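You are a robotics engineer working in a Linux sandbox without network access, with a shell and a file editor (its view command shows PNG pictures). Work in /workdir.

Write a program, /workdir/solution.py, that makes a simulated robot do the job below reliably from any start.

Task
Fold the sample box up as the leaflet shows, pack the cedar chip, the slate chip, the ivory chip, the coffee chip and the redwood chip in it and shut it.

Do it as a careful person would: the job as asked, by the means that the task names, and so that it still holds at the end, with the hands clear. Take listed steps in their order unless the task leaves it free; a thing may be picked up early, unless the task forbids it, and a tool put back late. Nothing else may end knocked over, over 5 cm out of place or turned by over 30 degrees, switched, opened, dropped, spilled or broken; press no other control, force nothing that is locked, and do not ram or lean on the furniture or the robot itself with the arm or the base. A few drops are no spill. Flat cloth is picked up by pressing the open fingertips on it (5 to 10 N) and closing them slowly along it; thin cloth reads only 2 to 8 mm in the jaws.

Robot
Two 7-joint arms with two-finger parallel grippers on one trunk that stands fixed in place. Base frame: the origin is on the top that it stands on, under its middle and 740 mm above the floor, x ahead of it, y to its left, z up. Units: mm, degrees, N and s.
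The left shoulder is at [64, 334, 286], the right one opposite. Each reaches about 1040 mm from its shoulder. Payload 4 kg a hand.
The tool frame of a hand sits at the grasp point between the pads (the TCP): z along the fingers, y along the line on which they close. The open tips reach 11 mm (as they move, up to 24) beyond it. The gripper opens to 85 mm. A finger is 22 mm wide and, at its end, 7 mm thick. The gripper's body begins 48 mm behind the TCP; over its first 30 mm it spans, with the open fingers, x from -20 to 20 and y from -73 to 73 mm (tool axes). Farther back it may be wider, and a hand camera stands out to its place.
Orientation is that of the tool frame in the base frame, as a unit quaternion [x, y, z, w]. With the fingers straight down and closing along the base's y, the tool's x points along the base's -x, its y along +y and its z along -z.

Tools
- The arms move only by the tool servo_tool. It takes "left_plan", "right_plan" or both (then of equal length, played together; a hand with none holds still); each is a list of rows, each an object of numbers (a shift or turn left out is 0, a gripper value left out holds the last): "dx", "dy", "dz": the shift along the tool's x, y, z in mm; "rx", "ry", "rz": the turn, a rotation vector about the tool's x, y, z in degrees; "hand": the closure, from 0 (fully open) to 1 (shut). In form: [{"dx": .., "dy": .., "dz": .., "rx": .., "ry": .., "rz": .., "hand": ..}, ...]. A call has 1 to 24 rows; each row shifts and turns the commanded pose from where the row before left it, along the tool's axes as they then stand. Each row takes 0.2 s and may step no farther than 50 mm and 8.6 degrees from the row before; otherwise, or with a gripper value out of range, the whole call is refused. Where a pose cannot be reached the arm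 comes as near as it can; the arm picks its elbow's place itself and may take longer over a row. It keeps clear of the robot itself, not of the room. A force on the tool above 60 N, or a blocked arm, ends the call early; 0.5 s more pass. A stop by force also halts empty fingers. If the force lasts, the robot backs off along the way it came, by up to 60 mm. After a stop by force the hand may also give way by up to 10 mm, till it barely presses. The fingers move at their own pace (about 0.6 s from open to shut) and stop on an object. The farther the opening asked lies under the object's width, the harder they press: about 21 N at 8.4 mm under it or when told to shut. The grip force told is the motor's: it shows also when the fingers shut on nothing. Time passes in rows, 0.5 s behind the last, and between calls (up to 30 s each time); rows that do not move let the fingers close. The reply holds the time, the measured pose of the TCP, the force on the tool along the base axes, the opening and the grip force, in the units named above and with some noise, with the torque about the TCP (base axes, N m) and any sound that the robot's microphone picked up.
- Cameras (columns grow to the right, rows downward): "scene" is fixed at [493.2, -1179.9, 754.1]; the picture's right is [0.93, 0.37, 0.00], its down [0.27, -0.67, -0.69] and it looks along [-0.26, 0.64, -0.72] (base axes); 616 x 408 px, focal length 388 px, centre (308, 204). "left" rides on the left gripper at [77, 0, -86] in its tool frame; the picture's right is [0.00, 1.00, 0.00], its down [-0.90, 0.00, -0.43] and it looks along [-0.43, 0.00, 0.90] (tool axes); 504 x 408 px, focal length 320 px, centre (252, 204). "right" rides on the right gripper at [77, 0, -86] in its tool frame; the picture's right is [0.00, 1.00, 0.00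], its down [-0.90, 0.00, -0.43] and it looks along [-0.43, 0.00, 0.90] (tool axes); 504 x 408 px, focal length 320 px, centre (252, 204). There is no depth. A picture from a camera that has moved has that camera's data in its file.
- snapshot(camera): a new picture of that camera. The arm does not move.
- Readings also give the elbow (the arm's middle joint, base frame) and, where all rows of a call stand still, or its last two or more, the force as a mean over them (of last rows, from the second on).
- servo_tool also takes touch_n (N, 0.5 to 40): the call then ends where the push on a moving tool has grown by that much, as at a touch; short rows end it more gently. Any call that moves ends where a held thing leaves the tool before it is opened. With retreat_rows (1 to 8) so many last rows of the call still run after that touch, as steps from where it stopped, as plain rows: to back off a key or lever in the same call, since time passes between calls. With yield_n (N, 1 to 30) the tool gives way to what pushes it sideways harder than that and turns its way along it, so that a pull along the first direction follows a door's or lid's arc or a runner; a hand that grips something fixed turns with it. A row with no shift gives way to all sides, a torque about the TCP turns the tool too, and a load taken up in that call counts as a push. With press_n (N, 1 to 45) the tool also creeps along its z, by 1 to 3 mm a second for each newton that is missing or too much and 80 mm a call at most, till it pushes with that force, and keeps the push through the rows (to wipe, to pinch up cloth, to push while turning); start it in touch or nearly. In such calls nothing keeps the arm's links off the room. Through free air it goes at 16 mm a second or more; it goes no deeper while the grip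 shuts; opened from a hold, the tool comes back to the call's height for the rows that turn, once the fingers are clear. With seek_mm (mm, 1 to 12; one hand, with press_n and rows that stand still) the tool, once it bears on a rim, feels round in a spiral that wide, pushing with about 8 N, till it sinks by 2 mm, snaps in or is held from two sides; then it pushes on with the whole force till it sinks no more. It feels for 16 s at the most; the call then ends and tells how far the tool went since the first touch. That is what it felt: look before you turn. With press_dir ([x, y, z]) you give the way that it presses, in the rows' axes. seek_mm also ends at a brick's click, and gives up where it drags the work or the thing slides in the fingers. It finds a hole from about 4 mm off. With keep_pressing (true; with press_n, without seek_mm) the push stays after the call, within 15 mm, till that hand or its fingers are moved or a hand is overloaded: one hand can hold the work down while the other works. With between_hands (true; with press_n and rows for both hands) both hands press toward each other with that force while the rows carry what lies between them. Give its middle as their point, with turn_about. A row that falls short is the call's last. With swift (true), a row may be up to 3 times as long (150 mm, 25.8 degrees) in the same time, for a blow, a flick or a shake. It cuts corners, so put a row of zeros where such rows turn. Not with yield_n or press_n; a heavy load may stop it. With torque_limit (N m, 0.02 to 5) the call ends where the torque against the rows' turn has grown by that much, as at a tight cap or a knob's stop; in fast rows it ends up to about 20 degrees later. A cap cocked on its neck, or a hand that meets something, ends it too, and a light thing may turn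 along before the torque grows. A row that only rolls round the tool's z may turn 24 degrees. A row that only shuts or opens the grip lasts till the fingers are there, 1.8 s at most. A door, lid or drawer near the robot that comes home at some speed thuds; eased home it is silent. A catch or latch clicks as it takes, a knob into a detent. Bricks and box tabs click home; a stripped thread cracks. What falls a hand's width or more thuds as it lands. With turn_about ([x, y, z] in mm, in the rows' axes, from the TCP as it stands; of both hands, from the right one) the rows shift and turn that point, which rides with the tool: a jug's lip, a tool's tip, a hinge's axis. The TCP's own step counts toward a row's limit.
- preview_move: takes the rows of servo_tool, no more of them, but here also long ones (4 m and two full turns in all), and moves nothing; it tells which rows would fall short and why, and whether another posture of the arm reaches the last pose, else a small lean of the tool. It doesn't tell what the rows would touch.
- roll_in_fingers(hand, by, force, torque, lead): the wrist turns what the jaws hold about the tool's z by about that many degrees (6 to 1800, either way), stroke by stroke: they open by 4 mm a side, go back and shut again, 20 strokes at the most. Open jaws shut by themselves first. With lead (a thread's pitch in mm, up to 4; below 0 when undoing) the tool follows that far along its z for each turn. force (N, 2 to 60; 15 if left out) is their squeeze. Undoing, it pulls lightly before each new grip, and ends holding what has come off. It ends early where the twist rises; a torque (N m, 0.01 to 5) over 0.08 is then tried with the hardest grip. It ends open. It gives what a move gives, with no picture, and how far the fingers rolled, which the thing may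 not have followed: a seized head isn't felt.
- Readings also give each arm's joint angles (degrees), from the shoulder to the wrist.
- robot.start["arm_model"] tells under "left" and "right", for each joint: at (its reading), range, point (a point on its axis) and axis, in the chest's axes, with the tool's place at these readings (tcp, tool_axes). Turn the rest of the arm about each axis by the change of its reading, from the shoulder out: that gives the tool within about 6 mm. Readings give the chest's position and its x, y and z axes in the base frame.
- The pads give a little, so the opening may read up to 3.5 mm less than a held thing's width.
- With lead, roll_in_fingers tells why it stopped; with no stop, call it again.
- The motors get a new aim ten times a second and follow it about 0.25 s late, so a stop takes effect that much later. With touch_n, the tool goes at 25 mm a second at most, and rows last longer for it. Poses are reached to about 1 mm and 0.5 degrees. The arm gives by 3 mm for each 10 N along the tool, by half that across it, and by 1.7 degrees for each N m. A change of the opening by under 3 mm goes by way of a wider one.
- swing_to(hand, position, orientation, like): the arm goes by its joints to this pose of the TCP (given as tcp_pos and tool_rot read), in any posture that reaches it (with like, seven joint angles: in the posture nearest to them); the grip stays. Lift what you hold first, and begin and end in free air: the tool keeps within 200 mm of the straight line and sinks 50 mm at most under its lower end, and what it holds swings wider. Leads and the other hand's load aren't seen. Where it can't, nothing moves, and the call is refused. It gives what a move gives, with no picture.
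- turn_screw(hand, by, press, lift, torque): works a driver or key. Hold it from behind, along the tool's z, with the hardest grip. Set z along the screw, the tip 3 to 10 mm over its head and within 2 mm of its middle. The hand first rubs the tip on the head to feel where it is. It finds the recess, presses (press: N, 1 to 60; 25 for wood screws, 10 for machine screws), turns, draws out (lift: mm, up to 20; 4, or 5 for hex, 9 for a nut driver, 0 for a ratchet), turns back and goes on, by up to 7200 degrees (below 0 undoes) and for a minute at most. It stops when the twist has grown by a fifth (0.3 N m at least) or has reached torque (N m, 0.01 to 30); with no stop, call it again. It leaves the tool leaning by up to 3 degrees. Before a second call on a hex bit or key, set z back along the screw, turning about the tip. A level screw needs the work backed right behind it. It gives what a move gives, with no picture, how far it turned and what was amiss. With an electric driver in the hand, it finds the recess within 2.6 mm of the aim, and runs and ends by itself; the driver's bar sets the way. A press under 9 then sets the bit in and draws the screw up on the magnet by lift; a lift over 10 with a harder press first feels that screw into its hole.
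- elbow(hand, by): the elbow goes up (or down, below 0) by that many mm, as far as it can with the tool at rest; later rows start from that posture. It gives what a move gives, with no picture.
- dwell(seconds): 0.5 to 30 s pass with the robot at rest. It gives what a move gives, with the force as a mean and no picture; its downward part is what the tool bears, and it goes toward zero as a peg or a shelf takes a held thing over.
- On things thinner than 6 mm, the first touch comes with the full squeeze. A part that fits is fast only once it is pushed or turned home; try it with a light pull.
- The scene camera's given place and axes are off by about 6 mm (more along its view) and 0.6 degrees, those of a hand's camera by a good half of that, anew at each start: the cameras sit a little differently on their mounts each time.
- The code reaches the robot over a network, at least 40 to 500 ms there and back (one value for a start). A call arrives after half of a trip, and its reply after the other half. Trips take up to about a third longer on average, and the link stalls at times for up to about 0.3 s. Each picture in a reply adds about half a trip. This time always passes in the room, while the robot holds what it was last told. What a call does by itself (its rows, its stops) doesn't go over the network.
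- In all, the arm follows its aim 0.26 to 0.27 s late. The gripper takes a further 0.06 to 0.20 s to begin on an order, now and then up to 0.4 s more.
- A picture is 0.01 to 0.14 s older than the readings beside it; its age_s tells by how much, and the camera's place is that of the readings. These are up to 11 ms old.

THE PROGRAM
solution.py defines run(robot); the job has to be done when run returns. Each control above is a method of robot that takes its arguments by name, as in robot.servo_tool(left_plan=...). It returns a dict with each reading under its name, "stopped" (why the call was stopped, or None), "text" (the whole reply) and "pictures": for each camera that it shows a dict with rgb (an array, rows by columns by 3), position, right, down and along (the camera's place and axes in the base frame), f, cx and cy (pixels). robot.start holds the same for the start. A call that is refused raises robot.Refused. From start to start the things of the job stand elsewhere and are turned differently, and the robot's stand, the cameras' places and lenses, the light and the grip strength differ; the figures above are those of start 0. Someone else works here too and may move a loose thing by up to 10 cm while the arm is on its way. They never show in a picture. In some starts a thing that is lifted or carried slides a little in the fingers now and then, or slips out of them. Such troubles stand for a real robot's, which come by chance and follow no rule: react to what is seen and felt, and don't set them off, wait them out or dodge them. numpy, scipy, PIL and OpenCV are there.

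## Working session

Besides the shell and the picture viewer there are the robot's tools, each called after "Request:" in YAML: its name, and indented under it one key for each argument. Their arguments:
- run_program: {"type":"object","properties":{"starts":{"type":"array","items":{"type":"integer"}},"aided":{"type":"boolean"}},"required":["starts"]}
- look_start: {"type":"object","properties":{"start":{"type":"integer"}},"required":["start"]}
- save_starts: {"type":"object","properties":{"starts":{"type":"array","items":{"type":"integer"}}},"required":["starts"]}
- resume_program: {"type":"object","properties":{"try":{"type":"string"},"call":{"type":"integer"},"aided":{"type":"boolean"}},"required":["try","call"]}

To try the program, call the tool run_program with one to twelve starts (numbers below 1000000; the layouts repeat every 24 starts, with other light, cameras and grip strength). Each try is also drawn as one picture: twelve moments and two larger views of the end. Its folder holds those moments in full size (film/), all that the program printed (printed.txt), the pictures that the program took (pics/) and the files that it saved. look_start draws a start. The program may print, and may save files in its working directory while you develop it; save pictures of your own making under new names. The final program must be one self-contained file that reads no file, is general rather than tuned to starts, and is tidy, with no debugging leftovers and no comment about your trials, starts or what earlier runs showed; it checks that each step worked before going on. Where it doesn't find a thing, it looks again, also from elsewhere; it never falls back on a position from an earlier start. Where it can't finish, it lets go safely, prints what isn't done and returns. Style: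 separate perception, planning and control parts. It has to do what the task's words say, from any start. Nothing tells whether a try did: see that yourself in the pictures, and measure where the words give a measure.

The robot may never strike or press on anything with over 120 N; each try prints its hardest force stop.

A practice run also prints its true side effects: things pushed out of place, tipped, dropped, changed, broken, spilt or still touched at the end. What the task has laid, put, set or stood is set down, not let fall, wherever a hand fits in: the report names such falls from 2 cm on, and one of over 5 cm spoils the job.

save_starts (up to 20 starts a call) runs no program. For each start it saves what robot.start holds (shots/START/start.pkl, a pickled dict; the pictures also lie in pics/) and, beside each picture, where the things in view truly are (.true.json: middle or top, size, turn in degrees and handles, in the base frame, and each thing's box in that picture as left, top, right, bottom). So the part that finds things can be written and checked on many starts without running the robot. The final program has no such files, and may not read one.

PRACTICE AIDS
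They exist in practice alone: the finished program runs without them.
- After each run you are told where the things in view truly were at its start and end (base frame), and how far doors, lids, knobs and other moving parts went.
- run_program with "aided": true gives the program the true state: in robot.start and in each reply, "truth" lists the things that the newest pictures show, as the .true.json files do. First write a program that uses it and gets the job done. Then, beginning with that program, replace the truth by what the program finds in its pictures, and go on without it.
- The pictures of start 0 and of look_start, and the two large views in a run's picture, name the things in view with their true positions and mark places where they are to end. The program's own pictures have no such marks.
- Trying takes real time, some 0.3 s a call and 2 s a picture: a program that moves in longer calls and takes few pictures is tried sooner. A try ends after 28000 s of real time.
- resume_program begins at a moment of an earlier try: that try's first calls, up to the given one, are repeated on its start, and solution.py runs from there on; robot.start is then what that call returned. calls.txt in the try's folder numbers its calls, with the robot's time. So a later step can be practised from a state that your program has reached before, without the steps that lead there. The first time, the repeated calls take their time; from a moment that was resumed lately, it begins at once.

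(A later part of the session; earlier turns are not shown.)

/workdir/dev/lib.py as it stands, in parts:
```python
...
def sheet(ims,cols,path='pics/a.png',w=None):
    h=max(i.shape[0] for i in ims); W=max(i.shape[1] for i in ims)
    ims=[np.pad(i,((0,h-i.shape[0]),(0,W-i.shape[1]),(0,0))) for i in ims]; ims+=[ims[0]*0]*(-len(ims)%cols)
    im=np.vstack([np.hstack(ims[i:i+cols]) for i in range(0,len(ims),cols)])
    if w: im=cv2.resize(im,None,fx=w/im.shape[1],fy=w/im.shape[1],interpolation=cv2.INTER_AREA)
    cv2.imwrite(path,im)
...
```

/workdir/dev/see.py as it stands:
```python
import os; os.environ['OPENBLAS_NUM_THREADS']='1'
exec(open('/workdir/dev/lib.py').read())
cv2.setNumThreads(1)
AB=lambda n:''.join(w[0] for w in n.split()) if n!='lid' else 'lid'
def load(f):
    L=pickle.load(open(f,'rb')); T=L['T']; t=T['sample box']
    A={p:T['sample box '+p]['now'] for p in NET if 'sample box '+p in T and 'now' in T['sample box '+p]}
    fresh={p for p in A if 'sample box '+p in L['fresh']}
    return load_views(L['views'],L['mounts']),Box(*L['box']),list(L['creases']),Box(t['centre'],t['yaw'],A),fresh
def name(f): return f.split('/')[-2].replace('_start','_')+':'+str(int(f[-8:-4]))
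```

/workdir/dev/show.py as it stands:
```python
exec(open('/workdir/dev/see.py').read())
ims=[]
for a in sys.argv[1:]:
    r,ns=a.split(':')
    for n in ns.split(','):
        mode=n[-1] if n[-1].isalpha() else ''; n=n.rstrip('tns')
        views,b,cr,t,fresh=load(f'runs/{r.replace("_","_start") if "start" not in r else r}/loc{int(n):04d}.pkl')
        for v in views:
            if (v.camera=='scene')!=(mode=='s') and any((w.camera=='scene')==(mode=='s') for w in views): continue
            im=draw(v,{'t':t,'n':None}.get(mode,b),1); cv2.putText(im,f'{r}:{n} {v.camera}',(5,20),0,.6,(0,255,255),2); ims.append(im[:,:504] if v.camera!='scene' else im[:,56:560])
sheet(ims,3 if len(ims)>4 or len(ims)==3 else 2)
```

```bash
cd /workdir; python dev/show.py 091_6:265n,278n,282n,278s 2>&1 | tail -3; cat dev/lib.py
```

```text
import pickle,json,sys,time,os,glob
for _f in ('a_geom','b_see','c_plan','c_steps'): exec(compile(open(f'/workdir/src/{_f}.py').read(),_f,'exec'))
np.set_printoptions(precision=1,suppress=True,linewidth=200)
def start(k): return pickle.load(open(f'/workdir/shots/{k}/start.pkl','rb'))
def truth(k):
    T={}
    for c in ('scene','left','right'):
        t=json.load(open(f'/workdir/shots/{k}/pics/000_{c}.true.json')); t=t if isinstance(t,list) else t['things']
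        T|={o['name']:o for o in t}
    return T
def draw(view,box=None,scale=2,rgb=None):
    im=np.exp(np.dstack([view.colours[...,0]-view.colours[...,2]/2-view.colours[...,1]/2,view.colours[...,0],view.colours[...,0]-view.colours[...,2]/2+view.colours[...,1]/2]))-6
    im=cv2.resize(np.clip(im,0,255).astype(np.uint8),None,fx=scale,fy=scale,interpolation=cv2.INTER_CUBIC)
    if box is not None:
        e=Edges(box,view)
        for uv,o,ev in zip(e.uv,e.outer,e.evidence()): cv2.circle(im,tuple(((uv*scale-.5)*8).astype(int)),9,((0,255,0) if o else (255,255,0)) if ev>0 else (0,0,255) if o else (255,0,255),-1,cv2.LINE_AA,3)
    return im
def load_views(packed,mounts):
    return [View(c,p|{'rgb':cv2.imdecode(p['rgb'],1)},b,mounts) for c,p,b in packed]
def sheet(ims,cols,path='pics/a.png',w=None):
    h=max(i.shape[0] for i in ims); W=max(i.shape[1] for i in ims)
    ims=[np.pad(i,((0,h-i.shape[0]),(0,W-i.shape[1]),(0,0))) for i in ims]; ims+=[ims[0]*0]*(-len(ims)%cols)
    im=np.vstack([np.hstack(ims[i:i+cols]) for i in range(0,len(ims),cols)])
    if w: im=cv2.resize(im,None,fx=w/im.shape[1],fy=w/im.shape[1],interpolation=cv2.INTER_AREA)
    cv2.imwrite(path,im)
def plan_map(P,box,title='',boxes=(),sc=3.):
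    flip=box.origin[1]>0; im=np.zeros((int(1500/sc),int(1100/sc),3),np.uint8); x0=-150 if flip else -350; y0=1150 if flip else 420
    px=lambda p:(int((p[0]-x0)/sc),int((y0-p[1])/sc))
    g=lattice((x0,y0-1500,10),(x0+1100,y0,10),sc)[:,::-1,0]; d=P.room.gap(g).T[:im.shape[0],:im.shape[1]]; im[d<0]=(0,90,0)
    tb=P.room.table; cv2.polylines(im,[np.array([px(np.linalg.solve(tb.normals[[i,(i+1)%4]],tb.reaches[[i,(i+1)%4]])) for i in range(4)])],True,(0,0,255),1)
    for b,c in [(x,(120,70,40)) for x in boxes]+[(box,(60,150,230))]:
        for n in NET: cv2.polylines(im,[np.array([px(p) for p in b.point(level(NET[n][3]),n)])],True,c,1)
    for c in P.chips: cv2.polylines(im,[np.array([px(c.centre+c.axes@(CHIP/2*[a,b,0])) for a,b in ((1,1),(1,-1),(-1,-1),(-1,1))])],True,(255,255,255),1)
    cv2.putText(im,str(title),(5,20),0,.6,(0,255,255),2); return im
```

View /workdir/pics/a.png

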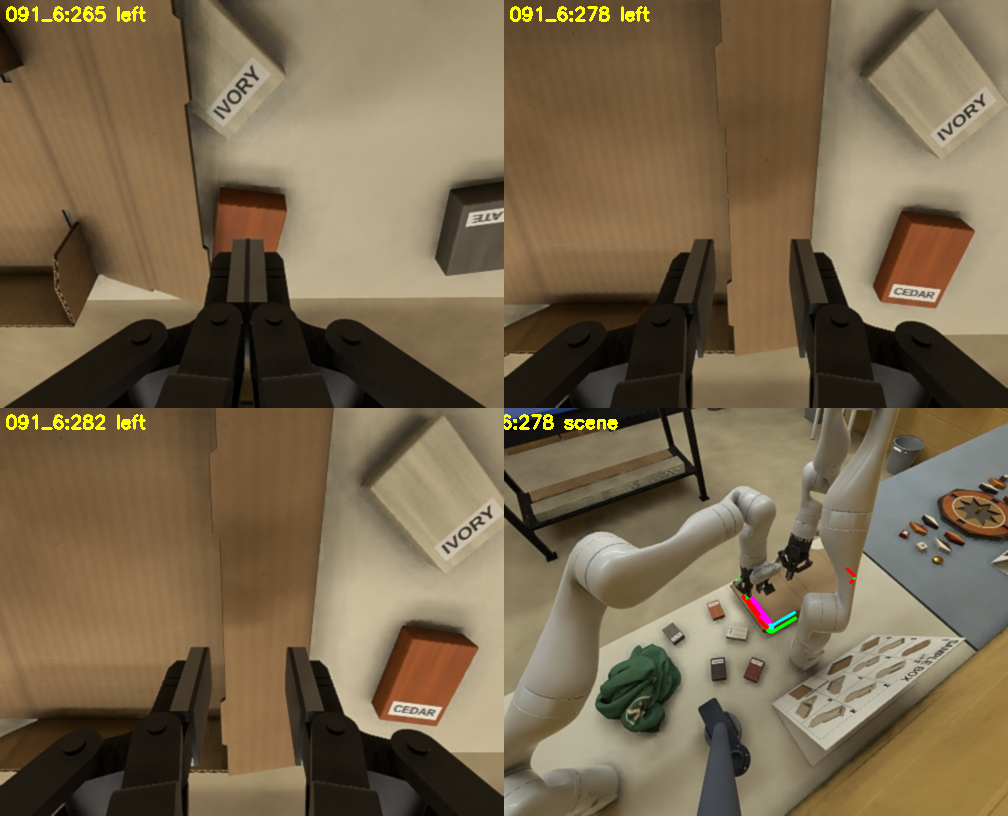

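```bash
cd /workdir; sed -n 611,640p runs/091_start4/calls.txt | awk '{printf "%s:%s ",$1,$4}'; echo; ls runs/091_start4/pics | wc -l;  ls runs/091_start4/pics | grep -v json | sed -n 95,150p | tr '\n' ' '; sed -n 1,330p src/c_plan.py
```

```text
611:servo_tool 612:swing_to 613:servo_tool 614:swing_to 615:servo_tool 616:swing_to 617:servo_tool 618:swing_to 619:servo_tool 620:swing_to 621:snapshot 622:servo_tool 623:servo_tool 624:swing_to 625:servo_tool 626:swing_to 627:servo_tool 628:servo_tool 629:swing_to 630:servo_tool 631:swing_to 632:snapshot 633:snapshot 634:servo_tool 635:swing_to 636:servo_tool 637:swing_to 638:snapshot 639:servo_tool 640:servo_tool 
402
370_scene.png 371_left.png 377_left.png 378_scene.png 383_scene.png 384_left.png 387_scene.png 388_left.png 394_left.png 395_scene.png 404_scene.png 405_left.png 423_left.png 424_scene.png 427_scene.png 428_left.png 434_left.png 435_scene.png 439_scene.png 440_left.png 444_scene.png 445_left.png 448_scene.png 449_left.png 458_left.png 459_scene.png 462_scene.png 463_left.png 467_scene.png 468_left.png 472_scene.png 473_left.png 482_left.png 483_scene.png 487_scene.png 488_left.png 492_scene.png 493_left.png 500_scene.png 501_left.png 504_scene.png 505_left.png 511_left.png 512_scene.png 517_scene.png 518_left.png 522_scene.png 523_left.png 529_left.png 538_scene.png 539_left.png 544_left.png 551_left.png 561_scene.png 562_left.png 567_left.png 

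# ======================================================================================
# Planning
# ======================================================================================
# A pose is (position of the TCP, orientation, opening); a body is (centres, radii) of spheres;
# a block is (middle, axes, half sizes).

HANDS = ("left", "right")
UPPER_ARM, FOREARM, WRIST = 420.8, 314.3, 309.5
OPEN = 85.3
HAND_RADII = np.r_[np.repeat([9, 11, 16, 16, 16, 21, 26], 2), 41, 41, 41, 41, 47, 50, 27, 26]
FINGERTIPS = 4
LINKS = slice(len(HAND_RADII), None)


def other(hand):
    return HANDS[1 - HANDS.index(hand)]


def fingers(tip, rot, width=0.0):
    """The pose that puts the point between the fingertips at `tip`."""
    return tip - rot[:, 2] * tip_reach(width), rot, width


def shifted(pose, shift):
    return pose[0] + shift, *pose[1:]


def lifted(pose, height):
    return shifted(pose, UP * height)


def opened(pose, width):
    return pose[0], pose[1], width


def stack(poses):
    return tuple(np.array(part) for part in zip(*poses))


def hand_spheres(p, rot, width):
    """Centres of the spheres that cover a hand, beginning with the fingertips."""
    width = np.asarray(width, float)
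    y, tip, k = width / 2, tip_reach(width), width / OPEN
    finger = [(0, y + 4, tip - 9), (0, y + 6, tip - 26), (0, y + 18, tip - 49), (0, 36 + 26 * k, -42 - 13 * k),
              (0, 47 + 10 * k, -60 - 20 * k), (0, 18, -68), (58, 18, -152)]
    own = [(x, sign * y, z) for x, y, z in finger for sign in (1, -1)]
    own += [(0, 0, z) for z in (-120, -155, -190, -225, -265, -WRIST)] + [(-43, 0, -103), (80, 0, -100)]
    own = np.stack([value + 0 * width for centre in own for value in centre], -1).reshape(*width.shape, -1, 3)
    return p[..., None, :] + own @ np.swapaxes(rot, -1, -2)


def block_gap(centres, radii, blocks, reach=30.0):
    """Least gap between spheres (..., sphere, xyz) and blocks; gaps beyond `reach` are not told apart."""
    radii = np.broadcast_to(radii, centres.shape[:-1])
    gaps = np.full(radii.shape, reach)
    low = centres[..., 2] - radii < reach + max((middle[2] + abs(axes[2]) @ half for middle, axes, half in blocks), default=0)
    near, least = centres[low], np.inf
    for middle, axes, half in blocks:
        outside = np.maximum(abs((near - middle) @ axes) - half, 0)
        least = np.minimum(least, np.einsum("ij,ij->i", outside, outside))
    gaps[low] = np.minimum(np.sqrt(least) - radii[low], reach)
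    return gaps.min(-1)


def body_gap(centres, radii, body):
    """Least gap between spheres (..., sphere, xyz) and a body."""
    flat = centres.reshape(-1, 3)
    squared = dot(flat, flat)[:, None] + dot(body[0], body[0]) - 2 * flat @ body[0].T
    gaps = (np.sqrt(np.maximum(squared, 0)) - body[1]).min(1)
    return (gaps.reshape(centres.shape[:-1]) - radii).min(-1)


def hand_margin(centres, plates, touching):
    """Clearance of a hand from the table and the card; with `touching` the fingertips are left out."""
    part = slice(FINGERTIPS * touching, len(HAND_RADII))
    centres, radii = centres[..., part, :], HAND_RADII[part]
    return 3 * np.minimum((centres[..., 2] - radii).min(-1) - 5, block_gap(centres, radii, plates) - 10 * (not touching))


def key_poses(poses, count):
    """Indices of the path's ends and of those of its poses that differ most."""
    shapes = hand_spheres(*stack(poses))
    apart, picks = np.linalg.norm(shapes[:, None] - shapes, axis=-1).max(-1), {0, len(poses) - 1}
    while len(picks) < min(count, len(poses)):
        picks.add(int(np.where(np.isin(range(len(poses)), list(picks)), -1, apart[list(picks)].min(0)).argmax()))
    return sorted(picks)


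class Arm:
    """Reach and shape of one arm with its elbow up, for many tool poses at once."""

    def __init__(self, start, hand):
        model, chest = start["arm_model"][hand], np.array(start["chest position"])
        self.points, self.axes, self.zero = chest + model["point"], unit(model["axis"]), np.array(model["at"])
        self.tcp, self.tool = chest + model["tcp"], np.array(model["tool_axes"]).T
        self.shoulder = np.array([*self.points[0, :2], self.points[1, 2]])
        self.foot = self.shoulder * [1, 1, 0]
        rot, picture = Rotation.from_quat(start[hand + "_tool_rot"]).as_matrix(), start["pictures"][hand]
        self.lens, self.gaze = (np.array(picture["position"]) - start[hand + "_tcp_pos"]) @ rot, picture["along"] @ rot

    def forward(self, joints):
        """Tool pose, Jacobian (m, rad) and elbow at these joint angles."""
        turns = Rotation.from_rotvec(self.axes * (joints - self.zero)[:, None], degrees=True).as_matrix()
        rot, shift, axes, points = np.eye(3), np.zeros(3), [], []
        for own, axis, point in zip(turns, self.axes, self.points):
            axes.append(rot @ axis)
            points.append(rot @ point + shift)
            rot, shift = rot @ own, shift + rot @ (point - own @ point)
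        p = rot @ self.tcp + shift
        return p, rot @ self.tool, np.hstack([np.cross(axes, p - points) / 1000, axes]).T, points[3]

    def follow(self, joints, pose):
        """The joint angles and elbow with which the servo, moving the joints least, gets to a near pose."""
        for share in (0.5, 1.0, 1.0):
            p, rot, jacobian, _ = self.forward(joints)
            error = np.r_[(pose[0] - p) / 1000, Rotation.from_matrix(pose[1] @ rot.T).as_rotvec()] * share
            joints = joints + np.degrees(jacobian.T @ np.linalg.solve(jacobian @ jacobian.T + 1e-4 * np.eye(6), error))
        return joints, self.forward(joints)[3]

    def joints(self, pose):
        """The joint angles of the elbow-up posture."""
        elbow, wrist, (twist, bend, roll) = self.posture(*pose[:2])
        upper, fore, sign = unit(elbow - self.shoulder), unit(wrist - elbow), self.axes[0, 2]
        azimuth = bearing(wrist - self.shoulder)
        return np.array([sign * azimuth, np.degrees(np.arcsin(upper @ heading(azimuth))), 0,
                         np.degrees(np.arccos(upper @ fore)), -sign * twist, bend, -sign * roll])

    def posture(self, p, rot):
        """Elbow, wrist and the wrist's three joint angles."""
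        z = rot[..., 2]
        wrist = p - WRIST * z
        span = np.linalg.norm(wrist - self.shoulder, axis=-1, keepdims=True)
        u = (wrist - self.shoulder) / span
        across = unit(np.cross(UP, u))
        along = np.minimum((UPPER_ARM ** 2 - FOREARM ** 2 + span ** 2) / (2 * span), UPPER_ARM)
        elbow = self.shoulder + along * u + np.sqrt(UPPER_ARM ** 2 - along ** 2) * np.cross(u, across)
        fore = unit(wrist - elbow)
        bend_axis = unit(np.cross(fore, z))
        zero = np.cross(z, bend_axis)
        twist = np.arctan2(dot(np.cross(across, bend_axis), fore), dot(across, bend_axis))
        bend = np.arccos(np.clip(dot(fore, z), -1, 1))
        roll = np.arctan2(dot(np.cross(zero, rot[..., 0]), z), dot(zero, rot[..., 0]))
        return elbow, wrist, np.degrees([twist, bend, roll])

    def slack(self, p, rot):
        """How far each pose is from the arm's limits, in mm or half degrees; below 0 it is out of reach."""
        _, wrist, (twist, bend, roll) = self.posture(p, rot)
        arm = wrist - self.shoulder
        span = np.linalg.norm(arm, axis=-1)
        return np.min([span - 262, 718 - span, np.hypot(arm[..., 0], arm[..., 1]) - 150,
                       2 * (140 - abs(twist)), bend - 18, 2 * (113 - bend), 2 * (168 - abs(roll)),
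                       2 * (165 - abs(bearing(arm)))], axis=0)

    def spheres(self, p, rot, width, elbow=None):
        """Centres (..., sphere, xyz) and radii of the spheres that cover the hand and the arm."""
        elbow, wrist = self.posture(p, rot)[0] if elbow is None else elbow, p - WRIST * rot[..., 2]
        links = [wrist + (elbow - wrist) * t for t in (0.2, 0.4, 0.6, 0.8, 1.0)]
        links += [elbow + (self.shoulder - elbow) * t for t in (0.2, 0.4, 0.6)]
        return (np.concatenate([hand_spheres(p, rot, width), np.stack(links, -2)], -2),
                np.r_[HAND_RADII, 52, 55, 58, 62, 68, 66, 62, 58])

    def column(self):
        return np.array([self.foot + UP * z for z in np.arange(20, 341, 40)]), np.full(9, 55.0)

    def encode(self, pose):
        """Coordinates in which a straight line between two reachable poses stays reachable."""
        p, rot = pose[:2]
        _, wrist, (_, _, roll) = self.posture(p, rot)
        arm = wrist - self.shoulder
        z = turn(UP, -bearing(arm)) @ rot[:, 2]
        lean = unit(z[:2]) * np.degrees(np.arccos(np.clip(-z[2], -1, 1)))
        return np.array([bearing(arm), np.hypot(*arm[:2]), p[2], *lean, roll])

    def decode(self, q):
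        azimuth, radius, height, lean, roll = q[:, 0], q[:, 1], q[:, 2], q[:, 3:5], q[:, 5]
        tilt = np.linalg.norm(lean, axis=1)
        swing = Rotation.from_rotvec(np.outer(azimuth, UP), degrees=True)
        z = swing.apply(np.column_stack([unit(lean) * sind(tilt)[:, None], -cosd(tilt)]))
        p = self.foot + swing.apply(np.outer(radius, [1, 0, 0])) + WRIST * z
        p[:, 2] = height
        x = unit(np.cross(swing.apply([0, 1, 0]), z))
        rot = np.stack([x, np.cross(z, x), z], -1)
        extra = roll - self.posture(p, rot)[2][2]
        return p, rot @ Rotation.from_rotvec(np.outer(extra, UP), degrees=True).as_matrix()


class Room:
    """The distance to the things that stand round the work, on a grid.

    Without a leaflet nothing is known, and the arms are kept high; without `clutter` all the table may be taken.
    A wall is assumed behind the leaflet, and other furniture with things on it past the table's ends.
    """

    LOW, HIGH, CELL = np.array([-700, -1300, -20]), np.array([1100, 1300, 900]), 20.0
    UNKNOWN_HEIGHT = 300.0

    def __init__(self, feet, leaflet=None, table=None, clutter=None):
        grid = lattice(self.LOW, self.HIGH, self.CELL)
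        ground, z = grid[:, :, :1, :2], grid[..., 2]

        def upright(apart, height):
            return np.where(apart > 0, np.hypot(apart, np.maximum(z - height, 0)), np.maximum(apart, z - height))

        bases = [upright(np.linalg.norm(ground - foot[:2], axis=-1) - np.interp(z, [200, 250], [47, 62]), 335) for foot in feet]
        pole = np.hypot(grid[..., 0] + 0.29 * np.maximum(z - 110, 0), grid[..., 1]) - np.interp(z, [110, 900], [18, 60])
        bracket = np.linalg.norm(np.maximum(abs(grid - [-22, 0, 98]) - [92, 26, 12], 0), axis=-1)
        gaps = [upright(np.linalg.norm(ground, axis=-1) - 48, 88), pole, bracket]
        if leaflet is None:
            gaps.append(z - self.UNKNOWN_HEIGHT)
        else:
            faces = ConvexHull(leaflet.corners()).equations
            gaps.append((grid @ faces[:, :3].T + faces[:, 3]).max(-1) - 12)
            back = np.argmax(table.normals @ leaflet.axes[:2, 1])
            wall = min(table.reaches[back], (leaflet.corners()[:, :2] @ table.normals[back]).max() + 30)
            beyond = np.roll(ground @ table.normals.T - table.reaches, -back, -1)
            past_end = np.maximum(beyond[..., 1], beyond[..., 3])
            gaps += [wall - grid[..., :2] @ table.normals[back], upright(90 - past_end, 120),
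                     upright(np.maximum(-10 - past_end, -beyond[..., 2]), 10)]
            if clutter is None:
                gaps.append(z - CLUTTER_HEIGHT)
            elif len(clutter):
                gaps.append(np.minimum(KDTree(clutter).query(grid, distance_upper_bound=150)[0], 150) - 10)
        self.table, self.field = table, np.min(gaps + bases, axis=0).astype(np.float32)
        self.flat_field = np.min(gaps + [np.maximum(base, 8) for base in bases], axis=0).astype(np.float32)

    def gap(self, points, card=False):
        """The distance to the nearest thing; `card` that lies flat just passes under the arms' bases."""
        cells = np.moveaxis((points - self.LOW) / self.CELL, -1, 0)
        gaps = ndimage.map_coordinates(self.field, cells, order=1, mode="nearest")
        if card:
            flat = (points[..., 2] < CARD + 1) & (gaps < 8)
            gaps[flat] = ndimage.map_coordinates(self.flat_field, cells[:, flat], order=1, mode="nearest")
        return gaps


class Part:
    """The variants in which one hand can do its part of a step, as key poses in the box's frame.

    `path(box, *variant)` gives the stretches of poses, `cost` rates a variant, `footing` names a point that must
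    be over the table, and `avoid` lists (state of the box, panels) that the hand has to keep off.
    With `allowed`, only those variants are kept, and none at all if none keeps off the panels.
    `errand` holds, for each variant, spheres in the room that the hand fills on its way, and that the box must leave free.
    """

    errand = None

    def __init__(self, shape, path, variants, cost, avoid=(), footing=None, keys=9, panel=None, allowed=None):
        variants, self.panel = list(variants), panel
        paths = [[pose for stretch in path(shape, *variant) for pose in stretch] for variant in variants]
        picks = key_poses(paths[0], keys)
        p, rot, width = stack([stack([poses[k] for k in picks]) for poses in paths])
        self.path, self.plates = path, [plate for state, panels in avoid for plate in state.plates(panels)]
        margin = hand_margin(hand_spheres(p, rot, width), self.plates, True).min(1)
        keep = np.flatnonzero(margin >= min(margin.max(), 0) if allowed is None else allowed & (margin >= -3))
        self.variants, self.poses = np.array(variants, float)[keep], (p[keep], rot[keep], width[keep])
        self.costs = np.array([cost(*variant) for variant in self.variants]) + 0.5 * np.maximum(12 - margin[keep], 0)
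        self.footing = level(np.reshape([footing(*variant) if footing else (0, 0) for variant in self.variants], (-1, 2)))


class Step:
    """What one or two hands do to the box, the states it goes through, and where it needs the table."""

    def __init__(self, parts, states=(), footing=((0, 0),), together=None, hands=HANDS):
        self.parts, self.footing, self.together, self.hands = parts, level(np.array(footing, float)), together, hands
        self.swept = np.concatenate([state.edge_points() for state in states]) if states else None
        self.plates = [plate for state in states for plate in state.plates()]


class Share:
    """One hand's chosen variant of a part."""

    def __init__(self, hand, part, index):
        self.hand, self.part, self.index, self.variant = hand, part, index, part.variants[index]

    def path(self, box):
        return self.part.path(box, *self.variant)

    def poses(self, box):
        return [pose for stretch in self.path(box) for pose in stretch]


def placed_blocks(box, blocks):
    return [(box.origin + box.axes @ middle, box.axes @ axes, half) for middle, axes, half in blocks]


class Planner:
    """Picks poses, paths and places for the box that the arms reach without touching anything unasked."""

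    def __init__(self, start):
        self.arms = {hand: Arm(start, hand) for hand in HANDS}
        self.feet = [arm.foot for arm in self.arms.values()]
        self.room, self.chips = Room(self.feet), []
        self.rng = np.random.default_rng(0)

    @contextlib.contextmanager
    def only(self, chips):
        """Plans for a while as if there were no other chips."""
        everything, self.chips = self.chips, list(chips)
        try:
            yield
        finally:
            self.chips = everything

    def body(self, hand, poses):
        centres, radii = self.arms[hand].spheres(*stack(poses))
        return centres.reshape(-1, 3), np.tile(radii, len(poses))

    def arm_margin(self, hand, poses, blocks, body=None):
        """The least of reach and clearances from the room, blocks and a body; below 0 a pose is not usable."""
        arm = self.arms[hand]
        centres, radii = arm.spheres(*poses)
        margins = [arm.slack(*poses[:2]), (self.room.gap(centres) - radii).min(-1) - 10, 2 * block_gap(centres, radii, blocks)]
        return np.min(margins + ([body_gap(centres, radii, body) - 15] if body else []), axis=0)

    def margin(self, hand, poses, plates, body=None, touching=False):
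        """As arm_margin, with the chips as blocks and the table and the card's plates besides."""
        centres, radii = self.arms[hand].spheres(*poses)
        return np.min([self.arm_margin(hand, poses, [chip.block for chip in self.chips], body),
                       hand_margin(centres, plates, touching), block_gap(centres[..., LINKS, :], radii[LINKS], plates) - 10], axis=0)

    # ---- free moves ------------------------------------------------------------------

    def route(self, hand, start, goal, plates, body, load=0.0):
        """Poses along a free path between two poses in free air, for a hand whose load, of some radius, stays over the table."""
        arm, width, scale = self.arms[hand], max(start[2], goal[2]), np.array([7, 1, 1, 5, 5, 4])
        ends = np.array([arm.encode(start), arm.encode(goal)])

        def margin(q):
```

```bash
cd /workdir; sed -n 330,600p src/c_plan.py; ls runs/091_start4/pics | grep -v json | grep -E '^(56|58|62|63|65)' | tr '\n' ' '
```

```text
        def margin(q):
            p, rot = arm.decode(q)
            margins = [self.margin(hand, (p, rot, width), plates, body), self.room.gap(p) - load, block_gap(p[:, None], load, plates)]
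            return np.min(margins + ([self.room.table.depth(p) - load] if load else []), axis=0)

        def line(u, v):
            return np.linspace(u, v, int(np.linalg.norm((v - u) * scale) / 25) + 2)[1:]

        def along(stops):
            return np.concatenate([line(u, v) for u, v in itertools.pairwise(stops)])

        def detours():
            yield ends
            for height in (150, 220, 300, 380):
                yield [ends[0], *np.where(np.arange(6) == 2, np.maximum(ends, height), ends), ends[1]]
            share, spread = np.clip(self.rng.uniform(-0.5, 1.5, (3000, 1)), 0, 1), self.rng.uniform(0.1, 1, (3000, 1))
            nodes = ends[0] + share * (ends[1] - ends[0]) + self.rng.normal(size=(3000, 6)) * spread * [30, 130, 130, 20, 20, 40]
            nodes[:, 2] = ends[:, 2].min() + abs(nodes[:, 2] - ends[:, 2].min())
            nodes = np.concatenate([ends, nodes[margin(nodes) >= need + 4]])
            lengths, neighbours = KDTree(nodes * scale).query(nodes * scale, min(25, len(nodes)))
            graph = np.zeros((len(nodes), len(nodes)), np.float32)
            np.put_along_axis(graph, neighbours, lengths + 60, 1)
            graph = sparse.csr_matrix(np.maximum(graph, graph.T))
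            for _ in range(150):
                previous, chain = dijkstra(graph, indices=1, return_predecessors=True)[1], [0]
                while previous[chain[-1]] >= 0:
                    chain.append(previous[chain[-1]])
                if chain[-1] != 1:
                    return
                yield nodes[chain]
                for u, v in itertools.pairwise(chain):
                    if margin(line(nodes[u], nodes[v])).min() < need:
                        graph[u, v] = graph[v, u] = np.inf

        need = min(0.0, margin(ends).min() - 3)
        for q in map(along, detours()):
            if margin(q).min() >= need:
                return [(*pose, goal[2]) for pose in zip(*arm.decode(q))][:-1] + [goal]
        raise Trouble(f"no free path for the {hand} hand")

    def waiting_poses(self, hand, now, plates, body):
        """Poses on its own side in which an idle hand is well out of the way, nearest first."""
        arm = self.arms[hand]
        q = np.array([(azimuth * np.sign(arm.foot[1]), radius, height, 0, 0, 0) for azimuth in range(-30, 121, 15)
                      for radius in (320, 420, 520) for height in (240, 340, 440)], float)
        p, rot = arm.decode(q)
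        margin = np.minimum(self.margin(hand, (p, rot, now[2]), plates), body_gap(*arm.spheres(p, rot, now[2]), body) - 50)
        costs = np.linalg.norm(p - now[0], axis=1) + 15 * np.maximum(25 - margin, 0)
        return [(p[k], rot[k], now[2]) for k in np.argsort(costs) if margin[k] > -25]

    def lookouts(self, hand, target, way, distance, width, plates):
        """(Cost, pose) from which the hand's camera sees the target about along `way`, best first."""
        arm = self.arms[hand]
        rot = np.array([turn(heading(azimuth), lean) @ tool_frame(-UP, heading(roll)) for roll in range(0, 360, 20)
                        for lean, azimuth in [(0, 0), *itertools.product((15, 30, 45), range(0, 360, 30))]] * 3)
        distances = np.repeat([distance, distance + 70, distance + 150], len(rot) // 3)
        gaze = rot @ unit(arm.gaze + [0.08, 0, 0])
        p = target - gaze * distances[:, None] - rot @ arm.lens
        margin = self.margin(hand, (p, rot, width), plates)
        costs = (np.degrees(np.arccos(np.clip(gaze @ unit(way), -1, 1))) + 40 * (1 + rot[:, 2, 2])
                 + 0.12 * (distances - distance) + np.maximum(20 - margin, 0))
        return [(costs[k], (p[k], rot[k], width)) for k in np.argsort(costs) if margin[k] >= 5]

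    def survey_spots(self, box):
        """Points spread over the table round the blank, in the order of a short tour."""
        table = self.room.table
        spots = lattice((-960, -960), (960, 960), 40).reshape(-1, 2) @ turn(UP, table.yaw)[:2, :2].T + box.origin[:2]
        spots = level(spots[(table.depth(spots) > 110) & (np.linalg.norm(spots - box.origin[:2], axis=1) < 700)])
        spots, tour = spots[self.room.gap(spots + UP * 200) > 35], [box.point([0, 200, 0]), box.origin]
        while len(spots := spots[np.linalg.norm(spots[:, None] - np.array(tour), axis=-1).min(1) > 235]):
            tour.append(spots[np.argmin(np.linalg.norm(spots - tour[-1], axis=1))])
        return tour[2:]

    def picks(self, hand, chip, plates):
        """For each grip with which the hand can take the chip or set it down, the least cost and the turn for it."""
        variants, ways = list(itertools.product(CHIP_GRIPS, (0, 180))), {}
        with self.only(neighbour for neighbour in self.chips if neighbour is not chip):
            margins = np.min([self.margin(hand, stack([chip_pose(chip, *variant, height) for variant in variants]),
                                          plates, touching=True) for height in (5, 45, HOVER)], axis=0)
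        for (grip, turned), margin in zip(variants, margins):
            if margin >= 0:
                ways[grip] = min(ways.get(grip, (np.inf, 0)), (abs(np.array(grip)) @ [0.3, 0.4, 8] + max(12 - margin, 0), turned))
        return ways

    def store(self, chip, plates, busy):
        """The hand, grip, new place and turn with which to set a chip aside, away from the `busy` points."""
        spots = level(lattice(chip.centre[:2] - 640, chip.centre[:2] + 640, 40).reshape(-1, 2), CHIP[2] / 2)
        taken = np.array([known.centre for known in self.chips])
        apart = KDTree(busy).query(spots)[0]
        free = ((self.room.table.depth(spots) > 70) & (self.room.gap(spots) > 75) & (apart > 75)
                & (KDTree(taken).query(spots)[0] > 105) & (block_gap(spots[:, None], 50.0, plates) > 25))
        costs = 0.03 * np.linalg.norm(spots - chip.centre, axis=1) - 0.1 * np.minimum(apart, 220)
        picks, choices = {hand: self.picks(hand, chip, plates) for hand in HANDS}, []
        for cost, spot in sorted(zip(costs[free], spots[free]), key=lambda entry: entry[0])[:30]:
            for there in (Chip(spot, yaw) for yaw in (0, 60, 120)):
                sets = {hand: self.picks(hand, there, plates) for hand in HANDS}
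                later = sum(min([way[0] for way in ways.values()] + [25]) for ways in sets.values()) / 2
                choices += [(cost + later + picks[hand][grip][0] + sets[hand][grip][0], hand, grip, there, sets[hand][grip][1])
                            for hand in HANDS for grip in picks[hand].keys() & sets[hand].keys()]
        if not choices:
            raise Trouble("there is no place to set a chip aside")
        return min(choices, key=lambda choice: choice[0])[1:]

    # ---- steps on the box ------------------------------------------------------------

    def usable(self, hand, part, box, most):
        """Indices, costs and spheres of the variants of a part that the hand can do where the box lies."""
        arm = self.arms[hand]
        index = np.flatnonzero(self.room.table.depth(box.origin + part.footing @ box.axes.T) >= 25)
        for keys in (-1, slice(None)):
            p, rot = box.origin + part.poses[0][index, keys] @ box.axes.T, box.axes @ part.poses[1][index, keys]
            reached = (arm.slack(p, rot) >= 0).reshape(len(index), -1 if len(index) else 1).all(1)
            index, p, rot = index[reached], p[reached], rot[reached]
        some = np.unique(np.linspace(0, len(index) - 1, min(len(index), most)).astype(int))
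        index, poses = index[some], (p[some], rot[some], part.poses[2][index[some]])
        if not len(index):
            return index, index, None
        centres, radii = arm.spheres(*poses)
        margin = np.minimum(self.arm_margin(hand, poses, [chip.block for chip in self.chips]),
                            block_gap(centres[..., LINKS, :], radii[LINKS], placed_blocks(box, part.plates)) - 8).min(1)
        if part.errand is not None:
            margin = np.minimum(margin, hand_margin(part.errand[index], placed_blocks(box, part.plates), False).min(1))
        costs = part.costs[index] + 1.5 * np.maximum(16 - margin, 0)
        order = [k for k in np.argsort(costs) if margin[k] >= 0]
        return index[order], costs[order], (centres[order], radii)

    def box_gap(self, points):
        """Least gap between points of the card (..., point, xyz) and the room or a chip."""
        return np.minimum(self.room.gap(points, True).min(-1), block_gap(points, 0.0, [chip.block for chip in self.chips]))

    def assign(self, step, box, bound=np.inf):
        """The cost and the hands' shares of the best way to do a step where the box lies, if under `bound`."""
        room = self.room.table.depth(box.origin + step.footing @ box.axes.T).min()
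        if room >= 0 and step.swept is not None:
            room = min(room, self.box_gap(box.origin + step.swept @ box.axes.T) - 4)
        best, extra = (bound, None), 1.5 * max(12 - room, 0)
        for hand in step.hands if room >= 0 else ():
            index, costs, spheres = self.usable(hand, step.parts[0], box, 150)
            if not len(index) or costs[0] + extra >= best[0]:
                continue
            if len(step.parts) == 1:
                best = costs[0] + extra, [Share(hand, step.parts[0], index[0])]
                continue
            helps, help_costs, help_spheres = self.usable(other(hand), step.parts[1], box, 400)
            for k in range(min(len(index), 14) if len(helps) else 0):
                first = Share(hand, step.parts[0], index[k])
                totals = extra + costs[k] + help_costs
                if step.together:
                    totals = totals + step.together(first.variant, step.parts[1].variants[helps].T)
                tried = [j for j in np.argsort(totals) if totals[j] < best[0]]
                tried = tried[::len(tried) // 40 + 1]
                if tried:
                    body = spheres[0][k].reshape(-1, 3), np.tile(spheres[1], len(spheres[0][k]))
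                    gaps = body_gap(help_spheres[0][tried], help_spheres[1], body).min(1)
                    totals = np.where(gaps >= 16, totals[tried] + np.maximum(26 - gaps, 0), np.inf)
                    if totals.min() < best[0]:
                        best = totals.min(), [first, Share(other(hand), step.parts[1], helps[tried[totals.argmin()]])]
        return best


class Moves:
    """The places to which the box can be slid, holding it in the ways that some parts offer."""

    TWIST, REGRIP = 10.0, 200.0

    def __init__(self, planner, box, parts, turning):
        self.planner, self.box, self.stride = planner, box, 40.0 if turning else 20.0
        shape = box.moved(0, 0, 0)
        self.points, self.balance = shape.edge_points(), np.array([shape.balance_point(), (0, 0, 0)])
        offsets = self.stride * np.arange(-14, 15)
        twists = self.TWIST * np.arange(360 // self.TWIST if turning else 1)
        grid = np.stack(np.meshgrid(offsets, offsets, twists, indexing="ij"), -1) + [*box.origin[:2], box.yaw]
        start = (14, 14, 0)
        gone = np.linalg.norm(wrap(grid - grid[start], np.array([1e6, 1e6, 360])) * [1, 1, 3], axis=-1)
        floor = np.minimum(4.0, self.room(grid[start][None])[0] - 3 + 0.2 * np.maximum(gone - self.stride, 0))
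        fits = self.support(grid) >= floor
        fits[fits] = self.room(grid[fits]) >= floor[fits]
        number = np.where(fits, np.cumsum(fits).reshape(fits.shape) - 1, -1)
        self.places, self.start = grid[fits], number[start]
        self.grips = [Share(hand, part, index) for hand in HANDS for part in parts for index in range(len(part.costs))]

        links = [(number[:-1], number[1:], self.stride), (number[:, :-1], number[:, 1:], self.stride),
                 (number, np.roll(number, 1, 2), 2.5 * self.TWIST)]
        a, b, length = np.concatenate([np.stack([u, v, 0 * u + cost], -1)[(u >= 0) & (v >= 0)] for u, v, cost in links]).T
        a, b, count, edges = a.astype(int), b.astype(int), len(self.places), []
        cramped = np.maximum(14 - self.room(self.places), 0)
        for layer, grip in enumerate(self.grips, 1):
            margin = self.reach(grip, self.places)
            held, both = np.flatnonzero(margin >= 0), (margin[a] >= 0) & (margin[b] >= 0)
            strain = 0.5 * cramped + 0.15 * np.maximum(12 - margin, 0)
            edges.append((a[both] + layer * count, b[both] + layer * count, (length * (1 + strain[a] + strain[b]))[both]))
            edges.append((held, held + layer * count, (self.REGRIP / 2 + 4 * grip.part.costs[grip.index] + 30 * strain)[held]))
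        tails, heads, weights = map(np.concatenate, zip(*edges))
        graph = sparse.csr_matrix((weights, (tails, heads)), shape=[(len(self.grips) + 1) * count] * 2)
        costs, self.previous = dijkstra(graph, directed=False, indices=self.start, return_predecessors=True)
        self.costs = costs[:count] / 50

    @staticmethod
    def frames(places):
        cos, sin, zero = cosd(places[..., 2]), sind(places[..., 2]), 0 * places[..., 2]
        axes = np.stack([cos, -sin, zero, sin, cos, zero, zero, zero, zero + 1], -1).reshape(*zero.shape, 3, 3)
        return level(places[..., :2])[..., None, :], axes

    def support(self, places):
        """How much farther the box could go towards the table's edge without tipping."""
        origin, axes = self.frames(places)
        return self.planner.room.table.depth(origin + self.balance @ np.swapaxes(axes, -1, -2)).min(-1) - 28

    def room(self, places):
        origin, axes = self.frames(places)
        return np.minimum(self.support(places), self.planner.box_gap(origin + self.points @ np.swapaxes(axes, -1, -2)))

    def reach(self, grip, places):
        origin, axes = self.frames(places)
        p, rot, width = (part[grip.index] for part in grip.part.poses)
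        p, rot = origin + p @ np.swapaxes(axes, -1, -2), axes[:, None] @ rot
        margin = self.planner.arms[grip.hand].slack(p, rot).min(1)
        ok = margin >= 0
        chips = [chip.block for chip in self.planner.chips]
        margin[ok] = self.planner.arm_margin(grip.hand, (p[ok], rot[ok], width), chips).min(1)
        return margin

    def best_place(self, steps, bound, patience=200):
        """The least cost under `bound` of one of the steps and the way there, and the place for it or None."""
        found, since = None, 0
        strides = np.round((self.places - self.places[self.start]) / [self.stride, self.stride, self.TWIST]).astype(int)
        coarse = (strides.sum(1) % 2 == 0) & (strides[:, 2] % 2 == 0)
        for group in (coarse, ~coarse):
            for place in sorted(np.flatnonzero(group & np.isfinite(self.costs)), key=self.costs.__getitem__):
                if self.costs[place] >= bound or since > patience:
                    break
                for step in steps:
                    cost, shares = self.planner.assign(step, self.box.moved(*self.places[place]), bound - self.costs[place])
                    if shares:
                        bound, found = cost + self.costs[place], place
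                since += found is not None
            if np.isfinite(bound):
                break
        return bound, found

    def legs(self, place):
        """The grips and, for each, the places (x, y, yaw) through which it takes the box to a place."""
        nodes = [place]
        while nodes[-1] != self.start:
            nodes.append(self.previous[nodes[-1]])
        legs = []
        for layer, run in itertools.groupby(nodes[::-1], lambda node: node // len(self.places)):
            if layer:
                places = self.places[np.array(list(run)) % len(self.places)]
                places[:, 2] = np.unwrap(places[:, 2], period=360)
                legs.append((self.grips[layer - 1], self.straightened(self.grips[layer - 1], places)))
        return legs

    def straightened(self, grip, places):
        """Closely spaced places along a path with its corners cut where that costs no clearance."""
        def line(u, v):
            return np.linspace(u, v, int(np.linalg.norm((v - u) * [1, 1, 3]) / 20) + 2)

        path, at = [places[:1]], 0
        while at < len(places) - 1:
            for to in range(len(places) - 1, at, -1):
                cut, around = line(places[at], places[to]), places[at:to + 1]
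                if to == at + 1 or (self.room(cut).min() >= min(self.room(around).min(), 14) - 2
                                    and self.reach(grip, cut).min() >= min(self.reach(grip, around).min(), 12) - 2):
                    break
            path.append(cut[1:])
            at = to
        return np.concatenate(path)
561_scene.png 562_left.png 567_left.png 580_scene.png 581_left.png 586_left.png 620_right.png 627_left.png 636_scene.png 637_left.png 653_left.png 
```

```bash
cd /workdir; python -c "
exec(open('dev/lib.py').read())
d='runs/091_start4/pics/'
ims=[cv2.imread(d+n+'.png') for n in ('620_right','637_left','653_left','567_left')]
sheet(ims,2)"; ls runs/091_start4/pics | grep -v json | sed -n 150,175p | tr '\n' ' '; sed -n 555,590p runs/091_start4/calls.txt | grep snap | tr '\n' ' '
```

```text
567_left.png 571_left.png 580_scene.png 581_left.png 586_left.png 593_left.png 598_left.png 599_scene.png 603_right.png 610_left.png 615_left.png 616_scene.png 620_right.png 627_left.png 636_scene.png 637_left.png 642_left.png 653_left.png 665_left.png 666_scene.png 671_right.png 684_left.png 698_left.png 699_scene.png 702_right.png 714_left.png 561 1330.6 s snapshot 566 1344.2 s snapshot 567 1344.5 s snapshot 571 1355.9 s snapshot 578 1375.7 s snapshot 583 1389.1 s snapshot 584 1389.4 s snapshot 588 1400.7 s snapshot 
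```

View /workdir/pics/a.png

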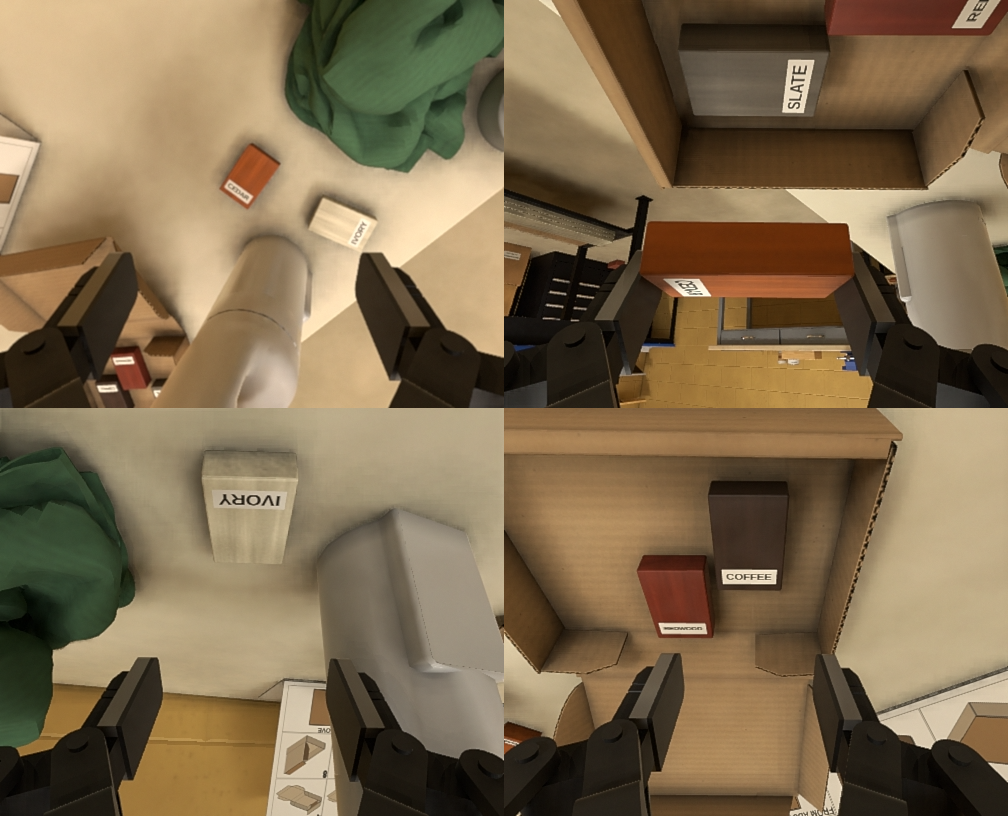

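```bash
cd /workdir; python dev/show.py 091_17:456,456s,506,531,601,601t 2>&1 | tail -3
```

```text
(no output)
```

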